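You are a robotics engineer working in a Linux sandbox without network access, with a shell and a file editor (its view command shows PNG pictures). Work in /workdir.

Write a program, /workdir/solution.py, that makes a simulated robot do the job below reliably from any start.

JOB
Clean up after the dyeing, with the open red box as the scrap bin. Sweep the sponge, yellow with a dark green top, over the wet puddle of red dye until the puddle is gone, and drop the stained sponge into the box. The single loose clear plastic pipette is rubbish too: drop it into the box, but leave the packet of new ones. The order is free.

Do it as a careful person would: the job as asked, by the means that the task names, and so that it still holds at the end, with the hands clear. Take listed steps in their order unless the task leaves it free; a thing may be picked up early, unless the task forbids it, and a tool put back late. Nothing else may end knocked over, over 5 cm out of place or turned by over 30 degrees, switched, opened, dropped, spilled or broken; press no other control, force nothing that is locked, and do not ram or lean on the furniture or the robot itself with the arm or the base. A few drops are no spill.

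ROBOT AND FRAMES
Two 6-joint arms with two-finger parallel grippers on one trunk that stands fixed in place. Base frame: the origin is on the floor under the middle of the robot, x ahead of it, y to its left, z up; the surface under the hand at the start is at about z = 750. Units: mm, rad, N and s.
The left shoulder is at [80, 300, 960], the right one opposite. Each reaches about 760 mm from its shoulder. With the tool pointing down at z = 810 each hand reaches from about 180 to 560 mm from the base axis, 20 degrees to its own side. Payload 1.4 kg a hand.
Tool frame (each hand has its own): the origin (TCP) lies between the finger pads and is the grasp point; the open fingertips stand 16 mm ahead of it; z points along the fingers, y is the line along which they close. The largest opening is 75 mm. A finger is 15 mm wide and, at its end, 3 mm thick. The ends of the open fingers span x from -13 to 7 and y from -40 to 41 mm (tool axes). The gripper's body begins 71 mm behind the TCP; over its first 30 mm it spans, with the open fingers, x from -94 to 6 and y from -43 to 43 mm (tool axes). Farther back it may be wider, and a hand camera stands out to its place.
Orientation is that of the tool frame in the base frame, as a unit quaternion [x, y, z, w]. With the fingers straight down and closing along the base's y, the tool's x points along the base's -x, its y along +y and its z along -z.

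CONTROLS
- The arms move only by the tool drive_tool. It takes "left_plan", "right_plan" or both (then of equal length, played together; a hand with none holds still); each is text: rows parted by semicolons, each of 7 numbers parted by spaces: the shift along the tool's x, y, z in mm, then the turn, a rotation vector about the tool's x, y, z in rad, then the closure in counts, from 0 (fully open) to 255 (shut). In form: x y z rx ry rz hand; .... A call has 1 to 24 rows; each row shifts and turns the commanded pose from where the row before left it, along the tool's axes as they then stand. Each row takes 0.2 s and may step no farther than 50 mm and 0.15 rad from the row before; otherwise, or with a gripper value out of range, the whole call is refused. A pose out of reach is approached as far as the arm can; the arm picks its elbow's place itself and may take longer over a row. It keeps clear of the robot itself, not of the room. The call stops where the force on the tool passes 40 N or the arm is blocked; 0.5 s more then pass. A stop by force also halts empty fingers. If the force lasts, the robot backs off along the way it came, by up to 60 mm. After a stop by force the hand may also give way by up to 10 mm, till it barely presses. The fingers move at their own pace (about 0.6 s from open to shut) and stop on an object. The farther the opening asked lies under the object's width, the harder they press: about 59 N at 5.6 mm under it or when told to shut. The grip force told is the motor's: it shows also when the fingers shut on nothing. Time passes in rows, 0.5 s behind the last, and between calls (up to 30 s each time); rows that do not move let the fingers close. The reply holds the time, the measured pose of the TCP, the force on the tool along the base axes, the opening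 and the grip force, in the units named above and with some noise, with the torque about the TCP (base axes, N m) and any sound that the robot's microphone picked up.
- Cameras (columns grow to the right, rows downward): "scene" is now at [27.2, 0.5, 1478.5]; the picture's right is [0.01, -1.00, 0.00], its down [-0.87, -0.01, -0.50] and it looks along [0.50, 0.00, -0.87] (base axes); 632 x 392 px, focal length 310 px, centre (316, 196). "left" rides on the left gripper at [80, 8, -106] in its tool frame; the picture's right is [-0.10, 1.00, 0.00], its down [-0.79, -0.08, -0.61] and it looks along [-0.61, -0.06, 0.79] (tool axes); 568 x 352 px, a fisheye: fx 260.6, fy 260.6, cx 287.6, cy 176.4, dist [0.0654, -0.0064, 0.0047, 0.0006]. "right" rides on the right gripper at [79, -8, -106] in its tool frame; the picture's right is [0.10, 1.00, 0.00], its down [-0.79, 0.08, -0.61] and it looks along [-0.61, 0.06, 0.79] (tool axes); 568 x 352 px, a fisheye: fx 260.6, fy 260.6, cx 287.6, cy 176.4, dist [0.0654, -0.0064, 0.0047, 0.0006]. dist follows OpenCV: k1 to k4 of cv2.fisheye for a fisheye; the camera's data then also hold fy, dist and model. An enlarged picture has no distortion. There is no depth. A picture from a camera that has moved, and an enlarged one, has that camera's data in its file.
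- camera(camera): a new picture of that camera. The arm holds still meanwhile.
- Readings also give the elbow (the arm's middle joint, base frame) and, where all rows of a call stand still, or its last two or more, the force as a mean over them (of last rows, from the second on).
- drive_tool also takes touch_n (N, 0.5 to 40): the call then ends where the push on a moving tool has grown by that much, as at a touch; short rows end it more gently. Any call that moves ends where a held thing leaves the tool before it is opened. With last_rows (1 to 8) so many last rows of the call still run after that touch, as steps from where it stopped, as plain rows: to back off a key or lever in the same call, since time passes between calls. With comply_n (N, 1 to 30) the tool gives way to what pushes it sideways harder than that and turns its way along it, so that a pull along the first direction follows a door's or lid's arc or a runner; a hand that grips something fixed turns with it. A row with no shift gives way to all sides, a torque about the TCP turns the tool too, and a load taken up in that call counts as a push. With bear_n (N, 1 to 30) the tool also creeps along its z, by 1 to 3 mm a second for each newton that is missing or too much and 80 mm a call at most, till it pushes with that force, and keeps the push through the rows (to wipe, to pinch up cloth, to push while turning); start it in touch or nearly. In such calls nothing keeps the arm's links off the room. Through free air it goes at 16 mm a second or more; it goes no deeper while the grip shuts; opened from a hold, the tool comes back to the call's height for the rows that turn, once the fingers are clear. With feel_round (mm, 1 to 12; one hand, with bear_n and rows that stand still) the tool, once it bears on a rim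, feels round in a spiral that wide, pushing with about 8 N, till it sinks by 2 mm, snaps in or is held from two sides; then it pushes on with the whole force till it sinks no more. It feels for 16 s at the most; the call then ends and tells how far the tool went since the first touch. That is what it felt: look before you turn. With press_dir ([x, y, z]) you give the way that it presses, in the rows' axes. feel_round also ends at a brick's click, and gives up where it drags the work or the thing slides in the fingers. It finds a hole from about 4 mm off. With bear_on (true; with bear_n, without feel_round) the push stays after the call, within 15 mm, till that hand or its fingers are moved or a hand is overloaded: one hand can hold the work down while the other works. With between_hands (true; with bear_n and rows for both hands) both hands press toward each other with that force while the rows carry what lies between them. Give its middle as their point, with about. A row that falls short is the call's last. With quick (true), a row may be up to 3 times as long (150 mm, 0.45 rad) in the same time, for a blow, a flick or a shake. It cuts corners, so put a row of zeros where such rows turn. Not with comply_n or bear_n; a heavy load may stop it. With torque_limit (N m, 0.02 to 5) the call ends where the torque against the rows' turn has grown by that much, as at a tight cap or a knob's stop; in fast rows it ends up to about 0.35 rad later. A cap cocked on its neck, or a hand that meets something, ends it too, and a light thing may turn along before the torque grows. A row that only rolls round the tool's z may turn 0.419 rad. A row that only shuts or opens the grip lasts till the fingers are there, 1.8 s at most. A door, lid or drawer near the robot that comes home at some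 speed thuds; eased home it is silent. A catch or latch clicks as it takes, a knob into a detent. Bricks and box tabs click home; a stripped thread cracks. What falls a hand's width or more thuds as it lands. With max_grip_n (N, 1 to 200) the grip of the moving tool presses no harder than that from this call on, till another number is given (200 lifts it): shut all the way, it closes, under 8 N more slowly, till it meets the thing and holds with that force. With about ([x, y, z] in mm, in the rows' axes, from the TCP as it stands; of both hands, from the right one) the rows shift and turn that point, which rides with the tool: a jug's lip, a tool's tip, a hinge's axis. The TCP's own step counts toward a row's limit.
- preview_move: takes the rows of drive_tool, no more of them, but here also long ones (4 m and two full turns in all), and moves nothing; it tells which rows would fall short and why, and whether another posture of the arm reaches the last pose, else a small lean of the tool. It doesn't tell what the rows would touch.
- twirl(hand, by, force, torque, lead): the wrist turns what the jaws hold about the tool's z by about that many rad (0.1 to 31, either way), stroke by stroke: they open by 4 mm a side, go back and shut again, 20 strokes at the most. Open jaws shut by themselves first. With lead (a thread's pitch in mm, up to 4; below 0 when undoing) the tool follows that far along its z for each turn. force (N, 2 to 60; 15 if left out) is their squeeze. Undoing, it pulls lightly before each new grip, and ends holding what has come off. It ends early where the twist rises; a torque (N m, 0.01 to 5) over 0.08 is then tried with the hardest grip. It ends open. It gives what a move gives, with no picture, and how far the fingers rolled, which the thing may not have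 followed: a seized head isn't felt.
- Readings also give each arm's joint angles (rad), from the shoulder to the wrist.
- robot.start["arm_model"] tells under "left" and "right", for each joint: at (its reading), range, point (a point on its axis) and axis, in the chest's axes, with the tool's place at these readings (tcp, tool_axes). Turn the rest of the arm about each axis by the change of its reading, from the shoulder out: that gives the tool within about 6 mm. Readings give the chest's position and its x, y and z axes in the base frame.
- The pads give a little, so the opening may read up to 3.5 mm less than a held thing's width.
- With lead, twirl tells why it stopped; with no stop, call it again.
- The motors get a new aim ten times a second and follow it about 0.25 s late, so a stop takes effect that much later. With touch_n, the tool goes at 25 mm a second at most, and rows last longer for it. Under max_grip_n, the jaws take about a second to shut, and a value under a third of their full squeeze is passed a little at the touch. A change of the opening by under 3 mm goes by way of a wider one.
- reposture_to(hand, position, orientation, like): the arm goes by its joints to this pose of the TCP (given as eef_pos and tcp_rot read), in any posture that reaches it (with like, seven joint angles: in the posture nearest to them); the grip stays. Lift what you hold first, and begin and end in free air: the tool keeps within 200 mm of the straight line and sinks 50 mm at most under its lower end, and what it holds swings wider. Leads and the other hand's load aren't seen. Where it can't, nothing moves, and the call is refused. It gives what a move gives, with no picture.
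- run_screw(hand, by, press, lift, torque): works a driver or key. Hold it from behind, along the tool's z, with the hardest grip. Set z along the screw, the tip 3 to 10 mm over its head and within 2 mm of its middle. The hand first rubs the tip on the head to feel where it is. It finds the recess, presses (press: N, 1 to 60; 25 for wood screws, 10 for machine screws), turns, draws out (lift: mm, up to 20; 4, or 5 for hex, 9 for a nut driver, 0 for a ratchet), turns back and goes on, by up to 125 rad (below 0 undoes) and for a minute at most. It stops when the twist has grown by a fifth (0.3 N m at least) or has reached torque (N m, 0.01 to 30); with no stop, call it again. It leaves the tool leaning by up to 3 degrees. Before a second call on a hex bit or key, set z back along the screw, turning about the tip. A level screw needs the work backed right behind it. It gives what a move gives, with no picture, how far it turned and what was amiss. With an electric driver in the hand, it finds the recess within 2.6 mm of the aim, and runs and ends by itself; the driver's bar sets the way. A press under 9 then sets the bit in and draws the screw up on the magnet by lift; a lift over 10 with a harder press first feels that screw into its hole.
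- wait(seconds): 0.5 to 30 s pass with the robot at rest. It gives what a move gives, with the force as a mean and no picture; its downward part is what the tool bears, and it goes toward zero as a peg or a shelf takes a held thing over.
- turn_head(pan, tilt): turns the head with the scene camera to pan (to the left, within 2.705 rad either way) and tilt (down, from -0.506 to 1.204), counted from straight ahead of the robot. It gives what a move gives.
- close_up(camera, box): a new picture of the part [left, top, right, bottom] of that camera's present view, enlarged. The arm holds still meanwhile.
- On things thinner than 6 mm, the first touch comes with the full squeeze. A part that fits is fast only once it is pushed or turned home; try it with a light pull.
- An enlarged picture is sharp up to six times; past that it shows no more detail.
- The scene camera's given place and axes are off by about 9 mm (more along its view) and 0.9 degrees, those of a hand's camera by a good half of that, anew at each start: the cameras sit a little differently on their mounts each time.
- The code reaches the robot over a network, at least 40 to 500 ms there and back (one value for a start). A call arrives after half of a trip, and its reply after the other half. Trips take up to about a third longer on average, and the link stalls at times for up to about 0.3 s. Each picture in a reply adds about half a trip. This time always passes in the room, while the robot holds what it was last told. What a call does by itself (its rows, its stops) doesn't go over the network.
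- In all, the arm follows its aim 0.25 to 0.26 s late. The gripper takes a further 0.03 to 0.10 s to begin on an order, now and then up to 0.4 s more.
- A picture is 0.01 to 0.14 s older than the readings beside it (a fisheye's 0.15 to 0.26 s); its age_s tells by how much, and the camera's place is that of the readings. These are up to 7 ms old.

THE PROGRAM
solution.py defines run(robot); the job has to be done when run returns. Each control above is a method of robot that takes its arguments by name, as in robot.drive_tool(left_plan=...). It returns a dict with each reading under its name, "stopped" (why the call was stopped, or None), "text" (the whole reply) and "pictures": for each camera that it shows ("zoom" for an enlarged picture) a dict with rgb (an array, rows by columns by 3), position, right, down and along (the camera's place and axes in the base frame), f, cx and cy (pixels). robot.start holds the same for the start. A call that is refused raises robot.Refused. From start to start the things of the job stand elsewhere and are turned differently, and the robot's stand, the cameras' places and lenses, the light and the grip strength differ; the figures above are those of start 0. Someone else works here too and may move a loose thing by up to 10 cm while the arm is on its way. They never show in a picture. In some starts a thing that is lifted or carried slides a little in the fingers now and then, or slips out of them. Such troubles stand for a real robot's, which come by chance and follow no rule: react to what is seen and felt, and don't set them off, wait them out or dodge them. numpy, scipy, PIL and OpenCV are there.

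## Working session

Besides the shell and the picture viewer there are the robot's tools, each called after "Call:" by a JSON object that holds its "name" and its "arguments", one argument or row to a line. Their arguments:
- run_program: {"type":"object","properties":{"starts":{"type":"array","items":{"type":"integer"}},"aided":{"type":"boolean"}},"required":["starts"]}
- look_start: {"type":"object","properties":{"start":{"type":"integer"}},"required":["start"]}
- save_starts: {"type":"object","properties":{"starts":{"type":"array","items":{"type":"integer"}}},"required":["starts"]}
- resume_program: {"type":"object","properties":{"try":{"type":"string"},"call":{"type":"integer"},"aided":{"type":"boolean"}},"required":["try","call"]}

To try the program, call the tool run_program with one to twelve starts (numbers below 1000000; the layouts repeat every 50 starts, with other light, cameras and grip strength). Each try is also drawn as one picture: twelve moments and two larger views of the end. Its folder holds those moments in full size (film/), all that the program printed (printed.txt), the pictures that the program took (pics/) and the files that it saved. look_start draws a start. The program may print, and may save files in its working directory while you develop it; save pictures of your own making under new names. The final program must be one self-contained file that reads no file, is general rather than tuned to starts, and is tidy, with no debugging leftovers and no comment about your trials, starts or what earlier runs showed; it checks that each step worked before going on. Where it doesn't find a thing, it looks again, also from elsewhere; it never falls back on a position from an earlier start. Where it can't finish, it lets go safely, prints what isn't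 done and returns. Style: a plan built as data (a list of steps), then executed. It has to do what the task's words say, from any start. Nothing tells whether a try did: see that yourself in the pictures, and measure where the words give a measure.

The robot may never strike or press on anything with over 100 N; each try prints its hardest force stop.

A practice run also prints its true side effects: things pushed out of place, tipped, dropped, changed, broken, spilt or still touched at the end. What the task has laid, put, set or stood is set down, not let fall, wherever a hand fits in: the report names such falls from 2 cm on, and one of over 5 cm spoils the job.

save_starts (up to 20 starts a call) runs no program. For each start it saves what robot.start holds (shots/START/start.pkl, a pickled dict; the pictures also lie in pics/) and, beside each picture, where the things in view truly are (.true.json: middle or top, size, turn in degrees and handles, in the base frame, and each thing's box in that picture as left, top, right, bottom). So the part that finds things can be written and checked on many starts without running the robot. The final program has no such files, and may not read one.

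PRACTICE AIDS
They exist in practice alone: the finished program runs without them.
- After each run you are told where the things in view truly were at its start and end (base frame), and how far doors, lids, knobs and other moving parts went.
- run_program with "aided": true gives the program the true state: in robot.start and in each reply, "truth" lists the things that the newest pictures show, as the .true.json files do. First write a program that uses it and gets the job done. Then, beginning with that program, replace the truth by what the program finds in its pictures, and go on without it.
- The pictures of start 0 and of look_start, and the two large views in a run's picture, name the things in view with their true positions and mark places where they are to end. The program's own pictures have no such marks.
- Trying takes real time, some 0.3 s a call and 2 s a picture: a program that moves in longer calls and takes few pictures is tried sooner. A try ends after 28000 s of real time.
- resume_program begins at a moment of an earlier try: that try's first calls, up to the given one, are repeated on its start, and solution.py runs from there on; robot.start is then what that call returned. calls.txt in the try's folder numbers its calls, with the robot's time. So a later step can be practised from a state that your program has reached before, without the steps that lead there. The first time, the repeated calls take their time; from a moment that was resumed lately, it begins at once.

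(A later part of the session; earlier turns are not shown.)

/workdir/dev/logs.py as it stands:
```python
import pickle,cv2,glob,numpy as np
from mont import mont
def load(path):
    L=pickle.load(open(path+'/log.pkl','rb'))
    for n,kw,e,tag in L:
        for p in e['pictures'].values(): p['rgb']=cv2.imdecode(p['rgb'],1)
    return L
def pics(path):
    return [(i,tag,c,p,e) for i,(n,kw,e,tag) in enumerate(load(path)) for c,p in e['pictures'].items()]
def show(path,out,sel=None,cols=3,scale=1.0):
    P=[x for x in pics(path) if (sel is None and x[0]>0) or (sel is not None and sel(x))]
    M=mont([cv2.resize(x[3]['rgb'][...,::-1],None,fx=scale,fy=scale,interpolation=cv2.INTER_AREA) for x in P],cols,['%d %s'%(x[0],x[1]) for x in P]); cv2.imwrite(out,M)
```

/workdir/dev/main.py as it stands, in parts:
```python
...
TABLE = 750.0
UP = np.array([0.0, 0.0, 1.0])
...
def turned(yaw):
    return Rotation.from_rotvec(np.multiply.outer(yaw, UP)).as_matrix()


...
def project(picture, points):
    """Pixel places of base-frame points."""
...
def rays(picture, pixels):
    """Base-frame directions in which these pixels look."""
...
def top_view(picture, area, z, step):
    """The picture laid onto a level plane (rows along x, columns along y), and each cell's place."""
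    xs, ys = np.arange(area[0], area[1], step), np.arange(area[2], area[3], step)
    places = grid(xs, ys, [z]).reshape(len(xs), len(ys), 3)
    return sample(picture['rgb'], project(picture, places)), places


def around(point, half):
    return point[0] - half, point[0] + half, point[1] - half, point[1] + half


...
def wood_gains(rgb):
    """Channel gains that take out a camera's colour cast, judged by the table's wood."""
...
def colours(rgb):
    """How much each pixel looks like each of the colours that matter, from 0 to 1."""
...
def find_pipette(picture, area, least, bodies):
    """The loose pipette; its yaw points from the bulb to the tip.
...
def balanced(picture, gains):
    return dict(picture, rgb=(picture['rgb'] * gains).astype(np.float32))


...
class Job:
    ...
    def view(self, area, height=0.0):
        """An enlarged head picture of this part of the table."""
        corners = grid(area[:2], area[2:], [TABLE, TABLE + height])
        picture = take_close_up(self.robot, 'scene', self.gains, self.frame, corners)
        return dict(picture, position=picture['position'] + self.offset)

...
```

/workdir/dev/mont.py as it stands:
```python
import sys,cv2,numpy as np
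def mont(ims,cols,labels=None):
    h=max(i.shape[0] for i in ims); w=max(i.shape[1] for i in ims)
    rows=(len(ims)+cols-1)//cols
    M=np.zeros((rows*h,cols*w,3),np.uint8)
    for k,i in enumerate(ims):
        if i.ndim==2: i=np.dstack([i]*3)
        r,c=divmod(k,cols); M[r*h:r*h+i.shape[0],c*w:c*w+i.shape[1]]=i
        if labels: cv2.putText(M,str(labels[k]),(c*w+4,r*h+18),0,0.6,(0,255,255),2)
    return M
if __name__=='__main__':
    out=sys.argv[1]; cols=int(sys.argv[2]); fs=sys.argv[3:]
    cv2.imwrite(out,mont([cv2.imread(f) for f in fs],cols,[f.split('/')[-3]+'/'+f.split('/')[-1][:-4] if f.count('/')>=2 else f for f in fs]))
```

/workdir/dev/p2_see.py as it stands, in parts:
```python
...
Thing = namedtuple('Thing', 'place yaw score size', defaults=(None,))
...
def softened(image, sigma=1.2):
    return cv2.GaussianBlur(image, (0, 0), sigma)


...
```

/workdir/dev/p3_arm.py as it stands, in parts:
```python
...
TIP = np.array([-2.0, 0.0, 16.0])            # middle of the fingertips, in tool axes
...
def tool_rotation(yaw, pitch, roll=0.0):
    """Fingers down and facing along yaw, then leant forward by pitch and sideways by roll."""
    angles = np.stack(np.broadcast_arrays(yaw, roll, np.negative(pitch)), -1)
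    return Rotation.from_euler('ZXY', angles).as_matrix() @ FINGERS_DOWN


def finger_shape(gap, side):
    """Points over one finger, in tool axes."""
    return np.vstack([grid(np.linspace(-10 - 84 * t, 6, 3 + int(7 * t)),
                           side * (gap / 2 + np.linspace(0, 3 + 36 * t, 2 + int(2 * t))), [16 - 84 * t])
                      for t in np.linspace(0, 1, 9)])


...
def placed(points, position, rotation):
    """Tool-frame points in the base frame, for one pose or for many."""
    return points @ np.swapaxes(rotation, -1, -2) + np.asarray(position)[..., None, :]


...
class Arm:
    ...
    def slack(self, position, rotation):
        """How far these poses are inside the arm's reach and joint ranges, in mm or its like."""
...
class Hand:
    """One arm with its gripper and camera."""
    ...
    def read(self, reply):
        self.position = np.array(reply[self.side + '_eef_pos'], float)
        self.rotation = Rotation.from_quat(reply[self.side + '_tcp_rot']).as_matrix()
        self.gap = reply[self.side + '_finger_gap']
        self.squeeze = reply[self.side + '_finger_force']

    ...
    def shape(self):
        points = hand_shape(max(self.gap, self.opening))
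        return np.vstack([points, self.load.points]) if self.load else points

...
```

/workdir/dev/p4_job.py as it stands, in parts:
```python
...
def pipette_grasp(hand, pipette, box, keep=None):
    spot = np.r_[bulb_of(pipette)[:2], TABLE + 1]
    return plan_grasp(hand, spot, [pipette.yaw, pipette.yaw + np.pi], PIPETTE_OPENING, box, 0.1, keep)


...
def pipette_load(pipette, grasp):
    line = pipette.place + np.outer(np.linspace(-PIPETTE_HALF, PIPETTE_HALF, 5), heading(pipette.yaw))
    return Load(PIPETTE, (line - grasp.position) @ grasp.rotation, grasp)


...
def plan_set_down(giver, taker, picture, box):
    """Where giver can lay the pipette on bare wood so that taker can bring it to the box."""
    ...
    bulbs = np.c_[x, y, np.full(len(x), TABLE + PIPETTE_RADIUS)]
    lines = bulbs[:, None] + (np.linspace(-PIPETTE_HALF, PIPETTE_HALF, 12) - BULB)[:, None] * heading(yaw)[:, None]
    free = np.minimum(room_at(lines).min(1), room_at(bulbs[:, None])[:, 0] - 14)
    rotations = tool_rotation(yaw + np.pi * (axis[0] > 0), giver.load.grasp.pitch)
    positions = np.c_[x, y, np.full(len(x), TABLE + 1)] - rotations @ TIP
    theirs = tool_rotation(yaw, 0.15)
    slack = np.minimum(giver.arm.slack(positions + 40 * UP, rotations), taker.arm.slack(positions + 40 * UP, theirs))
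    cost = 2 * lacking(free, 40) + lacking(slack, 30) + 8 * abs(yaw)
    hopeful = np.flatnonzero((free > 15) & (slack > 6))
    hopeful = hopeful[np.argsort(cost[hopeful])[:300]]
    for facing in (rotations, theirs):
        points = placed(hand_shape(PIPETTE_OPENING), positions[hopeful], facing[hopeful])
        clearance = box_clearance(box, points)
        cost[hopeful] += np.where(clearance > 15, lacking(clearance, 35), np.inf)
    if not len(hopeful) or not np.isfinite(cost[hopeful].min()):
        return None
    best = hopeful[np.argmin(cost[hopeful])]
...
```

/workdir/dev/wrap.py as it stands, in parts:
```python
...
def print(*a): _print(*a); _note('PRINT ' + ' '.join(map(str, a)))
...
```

View /workdir/out/m.png

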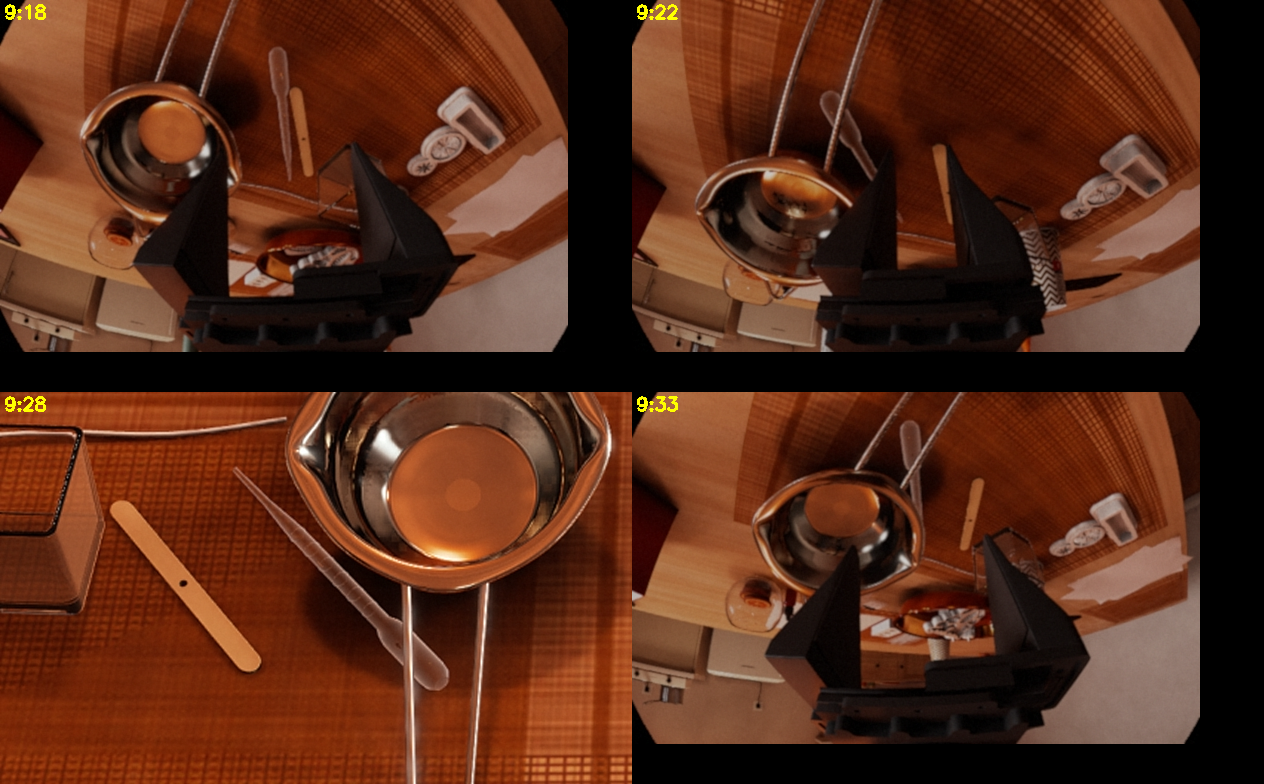

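```bash
cd /workdir/dev && python3 tr.py 012_start22 20 75 x | cut -c1-220; python3 tr.py 012_start29 20 36 x| cut -c1-220; python3 - <<'E'
from logs import *
A={x[0]:x for x in pics('../runs/012_start22')}; B={x[0]:x for x in pics('../runs/012_start13')};C={x[0]:x for x in pics('../runs/012_start29')};D={x[0]:x for x in pics('../runs/012_start10')}
r=[k for k,v in A.items() if v[2]=='right' and k>30][0]
h=[k for k,v in C.items() if v[1].startswith('hand_over/view')][0]
ims=[x[3]['rgb'][...,::-1] for x in (A[r],C[h],B[27],D[26])]
cv2.imwrite('../out/m.png',mont(ims,2,['22:%d'%r,'29:%d'%h,'13:27','10:26']))
E
```

```text
20 camer pick_pipette  | find_pipette [598.7 256.2 756.3] yaw 29 s 0.725
24 drive lift L[548 228 893] g12 F[-13   2  -1] r7 pipette->[588 264 869  33] | plan_drop None
27 close view  | find_box [766.6 -73.9 798.5] yaw 68 s 0.818
28 close view  | plan_set_down [464.   4. 766.] z[ 0.04 -0.15 -0.99] x[-0.26  0.95 -0.16]
30 drive set_down L[453  10 795] g11 F[-1  2  3] r7 pipette->[469 -26 769 -71] | 
31 drive set_down L[461   6 787] g11 F[-12   9   2] r1 pipette->[477 -32 764 -72] | 
35 drive set_down L[466   1 785] g11 F[ 4 -3  0] r2 pipette->[482 -36 763 -71] | 
36 drive set_down L[470  -2 777] g11 F[-1  1  2] r7 pipette->[487 -40 758 -71] | 
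37 drive set_down L[472  -3 774] g11 F[ 3 -1  5] r7 | LET GO pipette at [472.  -3. 774.] gap 11.3 planned pts [489. -63. 766.]
39 camer set_down  | truth pipette [489.0, -41.0, 757.0] gift box [758.0, -71.0, 798.0]
45 close view  | find_box [766.7 -73.6 798.5] yaw 68 s 0.818
46 close view  | find_pipette [528.  149.4 756.3] yaw 181 s 0.589
47 close view  | find_pipette None
48 close view  | find_pipette [495.3 -47.  756.3] yaw 289 s 0.711
49 close view  | find_pipette [495.  -47.1 756.3] yaw 289 s 0.791 | plan_grasp [479.  -0. 765.] z[-0.13  0.39 -0.91] x[ 0.29 -0.87 -0.41] | plan_grasp [475.  13. 766.] z[ 0.07 -0.2  -0.98] x[-0.31  0.93 -0.21] | plan_gra
55 camer pick_pipette  | find_pipette [492.8 -61.  756.3] yaw 285 s 0.761 | plan_grasp [476.   1. 766.] z[ 0.07 -0.25 -0.97] x[-0.25  0.93 -0.26]
60 camer pick_pipette  | find_pipette None | PRINT drop the pipette into the box: the pipette is not where it was
63 close view  | find_box [766.4 -73.6 798.5] yaw 69 s 0.819
64 close view  | find_pipette [528.3 149.5 756.3] yaw 181 s 0.579
65 close view  | find_pipette None
66 close view  | find_pipette [495.3 -47.  756.3] yaw 289 s 0.739
67 close view  | find_pipette [495.  -47.1 756.3] yaw 289 s 0.791 | plan_grasp [479.  -0. 765.] z[-0.13  0.39 -0.91] x[ 0.29 -0.87 -0.41] | plan_grasp [475.  13. 766.] z[ 0.07 -0.2  -0.98] x[-0.31  0.93 -0.21] | plan_gra
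75 camer pick_pipette  | find_pipette [492.6 -60.2 756.3] yaw 286 s 0.774 | plan_grasp [475.   2. 766.] z[ 0.07 -0.25 -0.97] x[-0.26  0.93 -0.26]
22 camer pick_pipette  | find_pipette [546.  209.9 756.3] yaw 35 s 0.830
27 drive lift L[495 177 875] g12 F[ 0  1 -2] r7 pipette->[542 210 863  32] | 
28 drive lift L[497 176 898] g12 F[-2  1 -2] r2 | plan_drop None
30 close view  | find_box [ 692.8 -129.3  798.5] yaw 32 s 0.864
31 close view  | plan_set_down None | PRINT drop the pipette into the box: there is no room to hand the pipette o | plan_drop None
32 close view  | find_box [ 692.9 -129.   798.5] yaw 32 s 0.863
33 close view  | plan_set_down None | PRINT drop the pipette into the box: there is no room to hand the pipette o | plan_drop None
34 close view  | find_box [ 692.9 -128.9  798.5] yaw 32 s 0.862
35 close view  | plan_set_down None | PRINT drop the pipette into the box: there is no room to hand the pipette o | plan_drop None
36 close view  | find_box [ 693.1 -129.4  798.5] yaw 32 s 0.864
```

View /workdir/out/m.png

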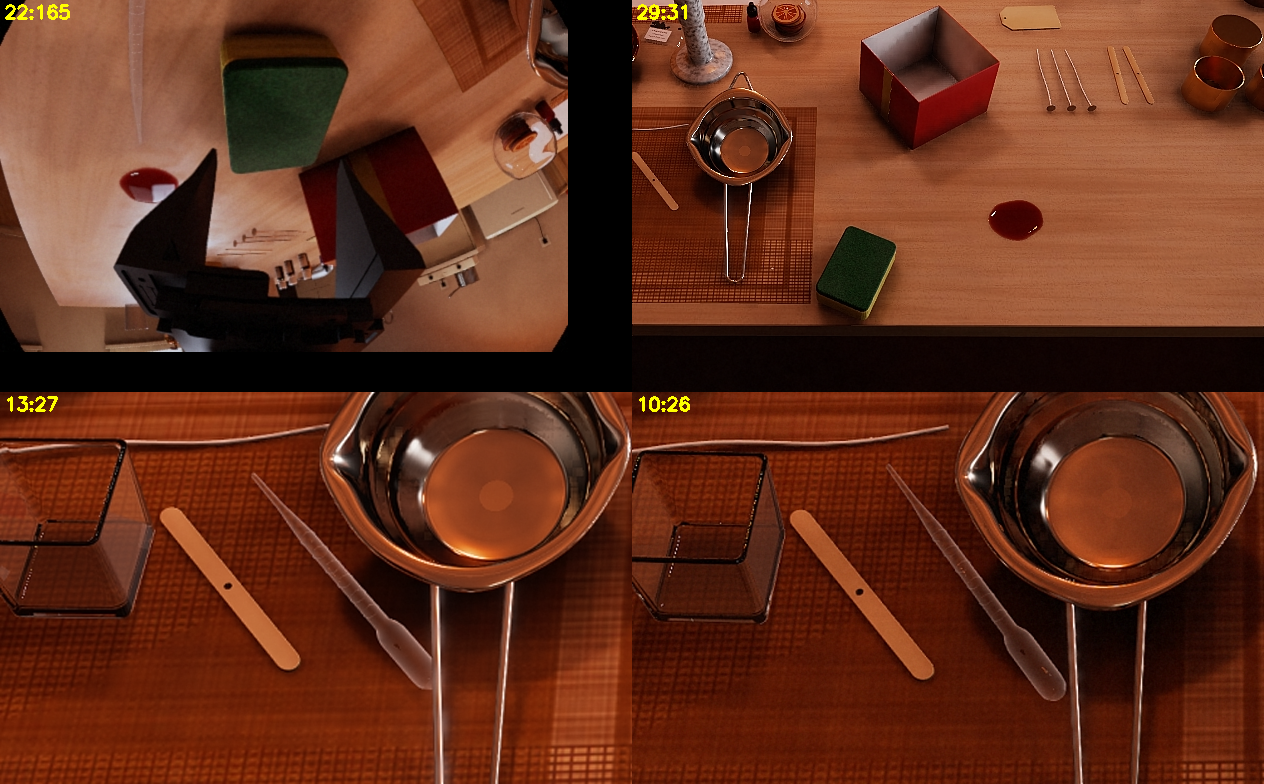

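```bash
cd /workdir/dev && python3 - <<'E'
from logs import *
from main import *
import json,types
A={x[0]:x for x in pics('../runs/012_start22')};C={x[0]:x for x in pics('../runs/012_start29')}
g=wood_gains([x for x in pics('../runs/012_start29')[:3] if x[2]=='scene'][0][3]['rgb']); print(g)
p=balanced(C[31][3],g); view,_=top_view(p,(250, 680, -300, 150),TABLE,2.0)
w=(colours(view)['wood']*255).astype(np.uint8)
print(view[120,100],view[150,60])
ims=[A[55][3]['rgb'][...,::-1],A[60][3]['rgb'][...,::-1],cv2.resize(w[::-1,::-1],None,fx=1.5,fy=1.5)]
cv2.imwrite('../out/m.png',mont(ims,3,['22:55','22:60','29 wood']))
T={t['name']:t for t in json.load(open('../shots/13/pics/000_scene.true.json'))['things']}
print(T['melting pot']);print(T['square glass'])
E
```

```text
[1.         1.07918919 1.1055    ]
[150.57812  85.75339  51.16392] [149.375     85.677505  51.1121  ]
{'name': 'melting pot', 'centre': [588.0, 168.0, 773.0], 'size': [134.0, 277.0, 59.0], 'yaw': -89.0, 'tilt': 17, 'foot_top_z': [705.0, 841.0], 'handles': [[514.0, 167.0, 771.0]], 'box': [271, 164, 306, 233]}
{'name': 'square glass', 'centre': [610.0, 351.0, 780.0], 'size': [59.0, 59.0, 58.0], 'yaw': -93.0, 'tilt': 0, 'foot_top_z': [751.0, 809.0], 'box': [237, 180, 251, 201]}
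```

View /workdir/out/m.png

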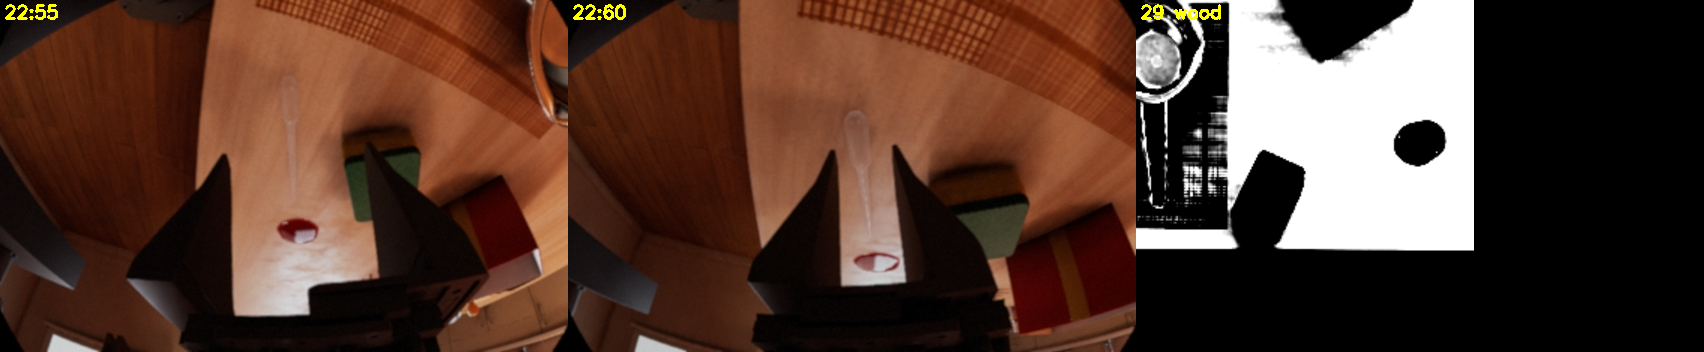

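```bash
cd /workdir/dev && cat > t1.py <<'E'
from logs import *
from main import *
import re
def get(run,i):
    L=load('../runs/'+run); st=[e for n,kw,e,t in L[:i+1] if 'left_eef_pos' in e][-1]
    n,kw,e,tag=L[i]; c=list(e['pictures'])[0]; cam=kw['camera']; p=balanced(e['pictures'][c],wood_gains(L[0][2]['pictures'][cam]['rgb']))
    if cam!='scene':
        for l in open('../runs/%s/trace.txt'%run):
            if 'camera_shift [' in l and L[int(l.split()[0])][1]['camera']==cam:
                p['position']=p['position']+Rotation.from_quat(st[cam+'_tcp_rot']).as_matrix()@np.array(re.findall(r'-?\d+\.\d*',l.split('shift')[1]),float)
    return p,{t['name']:t for t in e.get('truth',[])}
if __name__=='__main__':
  rows=[]
  for run,ids in (('012_start9',(11,18)),('012_start13',(11,18))):
    V=[]
    for i in ids:
        p,T=get(run,i); tp=np.array(T['pipette']['centre']); f=find_pipette(p,around(tp,120),0.5,[])
        p['position']=p['position']+(tp-f.place)*[1,1,0]; V.append(p)
    c=np.array(T['melting pot']['centre'])
    for z in (795,805,815):
        a=(c[0]-150,c[0]+150,c[1]-80,c[1]+80)
        A,B=[np.clip(top_view(p,a,z,0.6)[0][::-1,::-1,1]*1.3,0,255).astype(np.uint8) for p in V]
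        rows.append(np.dstack([B,B,A]))
  cv2.imwrite('../out/m.png',mont(rows,6,['795','805','815']*2))
E
python3 t1.py
```

```text
(no output)
```

View /workdir/out/m.png

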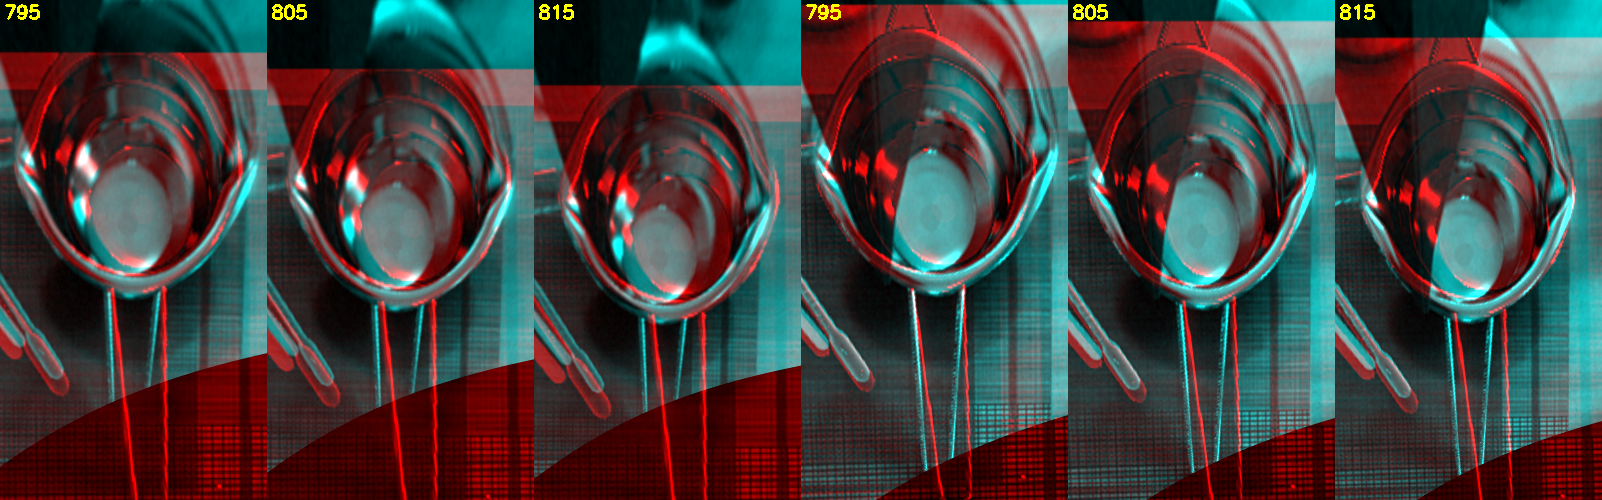

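```bash
cd /workdir/dev && python3 - <<'E'
from t1 import *
ims=[]
for i in (15,22):
    pass
P=[x for x in pics('../runs/009_start12') if x[2]=='left' and 'pick_pip' in x[1]]
print([x[0] for x in P])
L=load('../runs/009_start12')
for x in (P[0],P[-1]):
    p,T=get('009_start12',x[0]); st=[e for n,kw,e,t in L[:x[0]+1] if 'left_eef_pos' in e][-1]
    pos,R,gap=np.array(st['left_eef_pos']),Rotation.from_quat(st['left_tcp_rot']).as_matrix(),st['left_finger_gap']
    im=cv2.resize((255*(np.clip(p['rgb'][...,::-1]/255,0,1)**0.5)).astype(np.uint8),None,fx=2,fy=2,interpolation=cv2.INTER_CUBIC)
    for side in (-1,1):
        pts=finger_shape(gap,side); pts=pts[pts[:,0]==6]
        for u in project(p,placed(pts,pos,R)): cv2.circle(im,(int(2*u[0]),int(2*u[1])),2,(0,255,0),-1)
    ims.append(im[220:704,180:960]); print(gap)
cv2.imwrite('../out/m.png',mont(ims,2))
E
```

```text
[16, 20]
75.1
30.3
```

View /workdir/out/m.png

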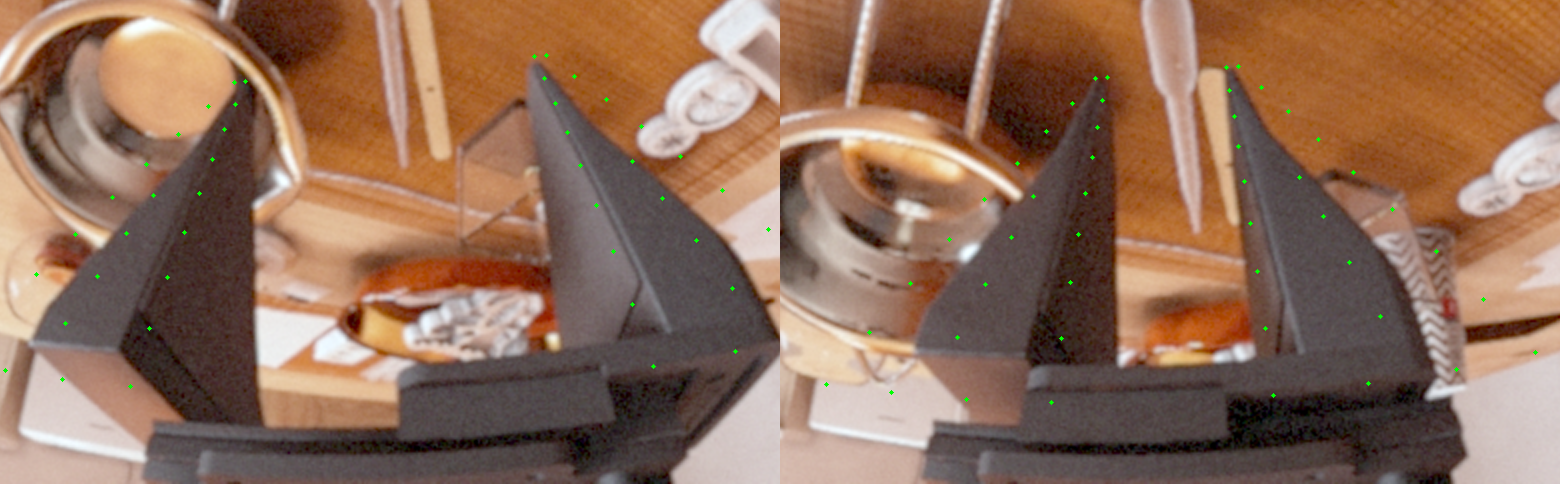

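```bash
cd /workdir/dev && python3 - <<'E'
from t1 import *
L=load('../runs/009_start12'); V=[]
for i in (16,20):
    p,T=get('009_start12',i); st=[e for n,kw,e,t in L[:i+1] if 'left_eef_pos' in e][-1]
    V.append((p,np.array(st['left_eef_pos']),Rotation.from_quat(st['left_tcp_rot']).as_matrix(),st['left_finger_gap']))
def tri(a,b,side):
    A=[];B=[]
    for (p,pos,R,gap),u in zip(V,(a,(b[0]-780,b[1]))):
        d=rays(p,[(u[0]+180)/2,(u[1]+220)/2])@R; c=(np.array(p['position'])-pos)@R-[0,side*gap/2,0]
        M=np.eye(3)-np.outer(d,d)/(d@d); A.append(M);B.append(M@c)
    return np.linalg.lstsq(np.vstack(A),np.hstack(B),rcond=None)[0].round(1)
print('tip',tri((247,80),(1102,78),-1)); print('outer base',tri((35,345),(918,352),-1)); print('inner base',tri((122,350),(1028,358),-1))
print('kink',tri((52,305),(932,312),-1))
print('R tip',tri((537,63),(1231,70),1),'R inner base',tri((668,332),(1298,353),1))
# outer edge on the plane x=6
for k,pts in ((0,[(225,110),(190,160),(150,205),(100,255),(52,305),(35,345)]),(0,[(560,90),(600,135),(650,180),(700,225),(745,270),(775,325)])):
    p,pos,R,gap=V[k]
    for u in pts:
        d=rays(p,[(u[0]+180)/2,(u[1]+220)/2])@R; c=(np.array(p['position'])-pos)@R
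        q=c+d*(6-c[0])/d[0]; print(np.round([16-q[2],abs(q[1])-gap/2],1),end=' ')
    print()
E
```

```text
tip [ 0.4 -3.6 26. ]
outer base [  3.1 -25.4 -59.9]
inner base [  3.8  -5.5 -60.1]
kink [  3.6 -25.  -51.8]
R tip [ 2.8  1.4 19. ] R inner base [  5.6   4.2 -62.3]
[12.6  2.3] [31.1  5.6] [44.7 10.4] [57.9 16.7] [69.9 22.4] [78.3 22. ] 
[15.9  2.5] [33.3  6.6] [47.6 12.1] [59.8 17.2] [70.5 21. ] [81.2 21.3] 
```

```bash
cd /workdir/dev && cat > t2.py <<'E'
from t1 import *
L=load('../runs/009_start12')
p,T=get('009_start12',16); st=[e for n,kw,e,t in L[:17] if 'left_eef_pos' in e][-1]
pos,R,gap=np.array(st['left_eef_pos']),Rotation.from_quat(st['left_tcp_rot']).as_matrix(),st['left_finger_gap']
for u in [(253,200),(255,300),(262,425)]:
    d=rays(p,[(u[0]+180)/2,(u[1]+220)/2])@R; c=(np.array(p['position'])-pos)@R
    q=c+d*(-gap/2-c[1])/d[1]; print(np.round([16-q[2],q[0]],1),end=' ')
def model(cx,cz):
    a=np.radians(np.arange(0,360,8)); r=60+7*np.exp(-(np.cos(a)/0.22)**2)
    s=np.linspace(0,1,14)
    P=np.vstack([np.c_[r*np.cos(a),r*np.sin(a),0*a]]+[np.c_[-60-132*s,k*(15-7*s),-4+0*s] for k in(-1,1)])
    return P@Rotation.from_euler('y',-17,degrees=True).as_matrix().T+[cx,0,cz]
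ims=[]
for run,ids in (('012_start13',(11,18)),('012_start10',(11,16))):
    for i in ids:
        p,T=get(run,i); tp=np.array(T['pipette']['centre']); f=find_pipette(p,around(tp,120),0.5,[])
        p['position']=p['position']+(tp-f.place)*[1,1,0]
        c=np.array(T['melting pot']['centre']); P=model(35,812)@turned(np.radians(T['melting pot']['yaw']+90)).T+c*[1,1,0]
        im=np.clip(p['rgb'][...,::-1],0,255).astype(np.uint8).copy(); U=project(p,P)
        for u in U: cv2.circle(im,(int(u[0]),int(u[1])),1,(0,255,0),-1)
        lo=np.clip(U.min(0)-20,0,999).astype(int); hi=(U.max(0)+20).astype(int)
        cr=im[lo[1]:hi[1],lo[0]:hi[0]]; ims.append(cv2.resize(cr,None,fx=480/cr.shape[0],fy=480/cr.shape[0]))
cv2.imwrite('../out/m.png',mont(ims,4))
E
python3 t2.py
```

```text
[ 20.  -17.8] [ 40.4 -33.4] [ 65.9 -53.3] Traceback (most recent call last):
  File "/workdir/dev/t2.py", line 18, in <module>
    c=np.array(T['melting pot']['centre']); P=model(35,812)@turned(np.radians(T['melting pot']['yaw']+90)).T+c*[1,1,0]
               ~^^^^^^^^^^^^^^^
KeyError: 'melting pot'
```

View /workdir/out/m.png

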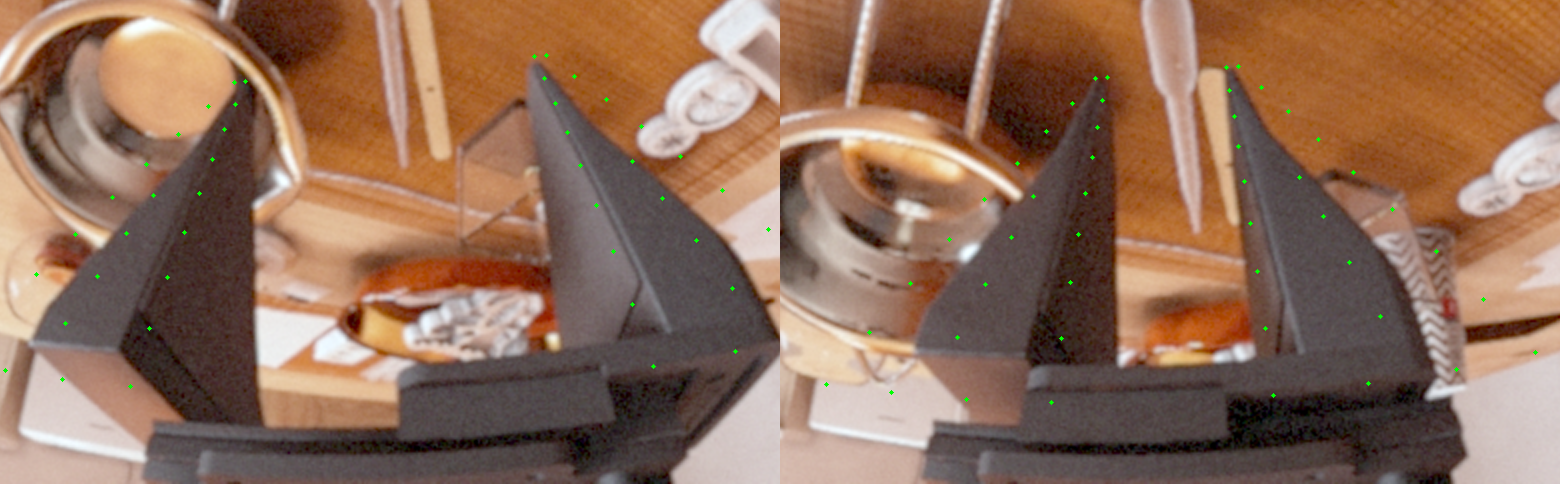

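```bash
cd /workdir/dev && python3 - <<'E'
s=open('t2.py').read()
s=s.replace("c=np.array(T['melting pot']['centre'])","T=get(run,11)[1]; c=np.array(T['melting pot']['centre'])")
open('t2.py','w').write(s)
E
python3 t2.py
```

```text
[ 20.  -17.8] [ 40.4 -33.4] [ 65.9 -53.3] Traceback (most recent call last):
  File "/workdir/dev/t2.py", line 18, in <module>
    T=get(run,11)[1]; c=np.array(T['melting pot']['centre']); P=model(35,812)@turned(np.radians(T['melting pot']['yaw']+90)).T+c*[1,1,0]
                                 ~^^^^^^^^^^^^^^^
KeyError: 'melting pot'
```

View /workdir/out/m.png

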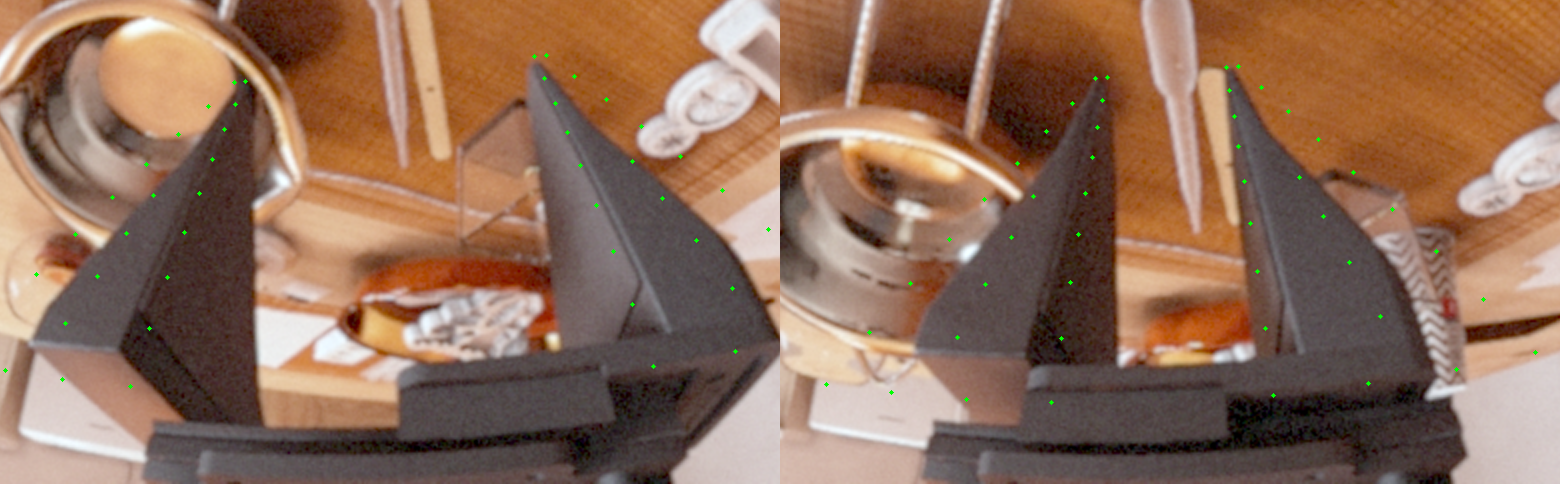

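```bash
cd /workdir/dev && sed -i 's/T=get(run,11)\[1\]; c=/T={t["name"]:t for t in load("..\/runs\/"+run)[0][2]["truth"]}; c=/' t2.py && python3 t2.py && echo ok
```

```text
[ 20.  -17.8] [ 40.4 -33.4] [ 65.9 -53.3] ok
```

View /workdir/out/m.png

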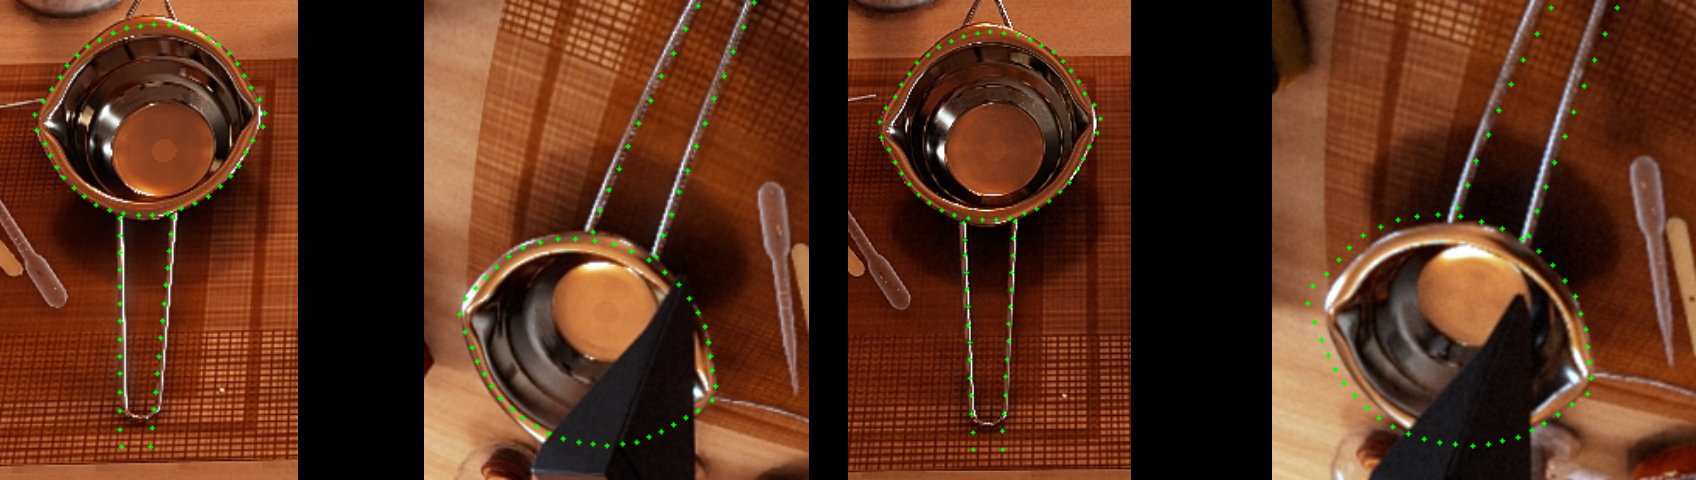

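```bash
cd /workdir/dev && cat > t3.py <<'E'
from t1 import *
import types,inspect,main
L=load('../runs/012_start29'); rb=types.SimpleNamespace(start=L[0][2])
Lh,Rh=Hand(rb,'left'),Hand(rb,'right')
p,T=get('012_start29',31)
box=Thing(np.array([692.8,-129.3,798.5]),np.radians(32),1); pp=Thing(np.array([546,210,756.3]),np.radians(35),1)
g=pipette_grasp(Lh,pp,box); Lh.load=pipette_load(pp,g); print(np.degrees(g.pitch))
src=inspect.getsource(plan_set_down).replace("    hopeful = np.flat","    print((free>15).sum(),(slack>6).sum(),((free>15)&(slack>6)).sum(),(giver.arm.slack(positions + 40 * UP, rotations)>6).sum(),(taker.arm.slack(positions + 40 * UP, theirs)>6).sum())\n    k=(slack>6); i=np.argsort(-free*k)[:5]; print(np.c_[x,y,np.degrees(yaw),free,slack][i].round())\n    hopeful = np.flat",1)
exec(src); print(plan_set_down(Lh,Rh,p,box))
for pitch in (0,10,20,30,40):
    r=np.arange(300,800,5.); R=tool_rotation(0*r,np.radians(pitch)); P=np.c_[r,0*r,751+0*r]+Lh.arm.base-R@TIP
    ok=np.minimum(Lh.arm.slack(P,R),Lh.arm.slack(P+60*UP,R))>6; print(pitch,r[ok].min(),r[ok].max())
print(Lh.arm.base,Lh.arm.roll_limit)
E
python3 t3.py
```

```text
6.000000000000001
641 1445 1 2334 4645
[[390. -90.   0.  17.   7.]
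 [375. -90. -60.  12.  12.]
 [375. -90. -75.  12.  13.]
 [375. -75. -45.  11.  23.]
 [375. -75. -60.  11.  23.]]
Choice(position=array([386.3385008, -90.       , 766.7032934]), rotation=array([[-0.9945219 ,  0.        ,  0.10452846],
       [ 0.        ,  1.        ,  0.        ],
       [-0.10452846,  0.        , -0.9945219 ]]), pitch=0.0)
0 300.0 475.0
10 300.0 520.0
20 300.0 565.0
30 300.0 610.0
40 300.0 655.0
[ 60.1 300.1   0. ] 2.05949
```

```bash
cd /workdir/dev && cat > t3.py <<'E'
from t1 import *
ims=[];lab=[]
for run,i in (('012_start13',27),('012_start9',28),('012_start9',33),('012_start9',22),('012_start22',60),('012_start22',55),('012_start10',38),('012_start22',49)):
    p,T=get(run,i); tp=np.array(T['pipette']['centre'])
    view,_=top_view(p,around(tp,110),756.3,0.5); r,g,b=cv2.split(view+4.0)
    haze=b-0.82*g*np.sqrt(g/r); haze=softened(haze-np.median(haze),1.4)[::2,::2]
    ims.append(cv2.applyColorMap(np.clip((haze[::-1,::-1]+10)*255/60,0,255).astype(np.uint8),cv2.COLORMAP_TURBO)); lab.append('%s:%d'%(run[9:],i))
cv2.imwrite('../out/m.png',cv2.resize(mont(ims,4,lab),None,fx=1.4,fy=1.4))
E
python3 t3.py
```

```text
(no output)
```

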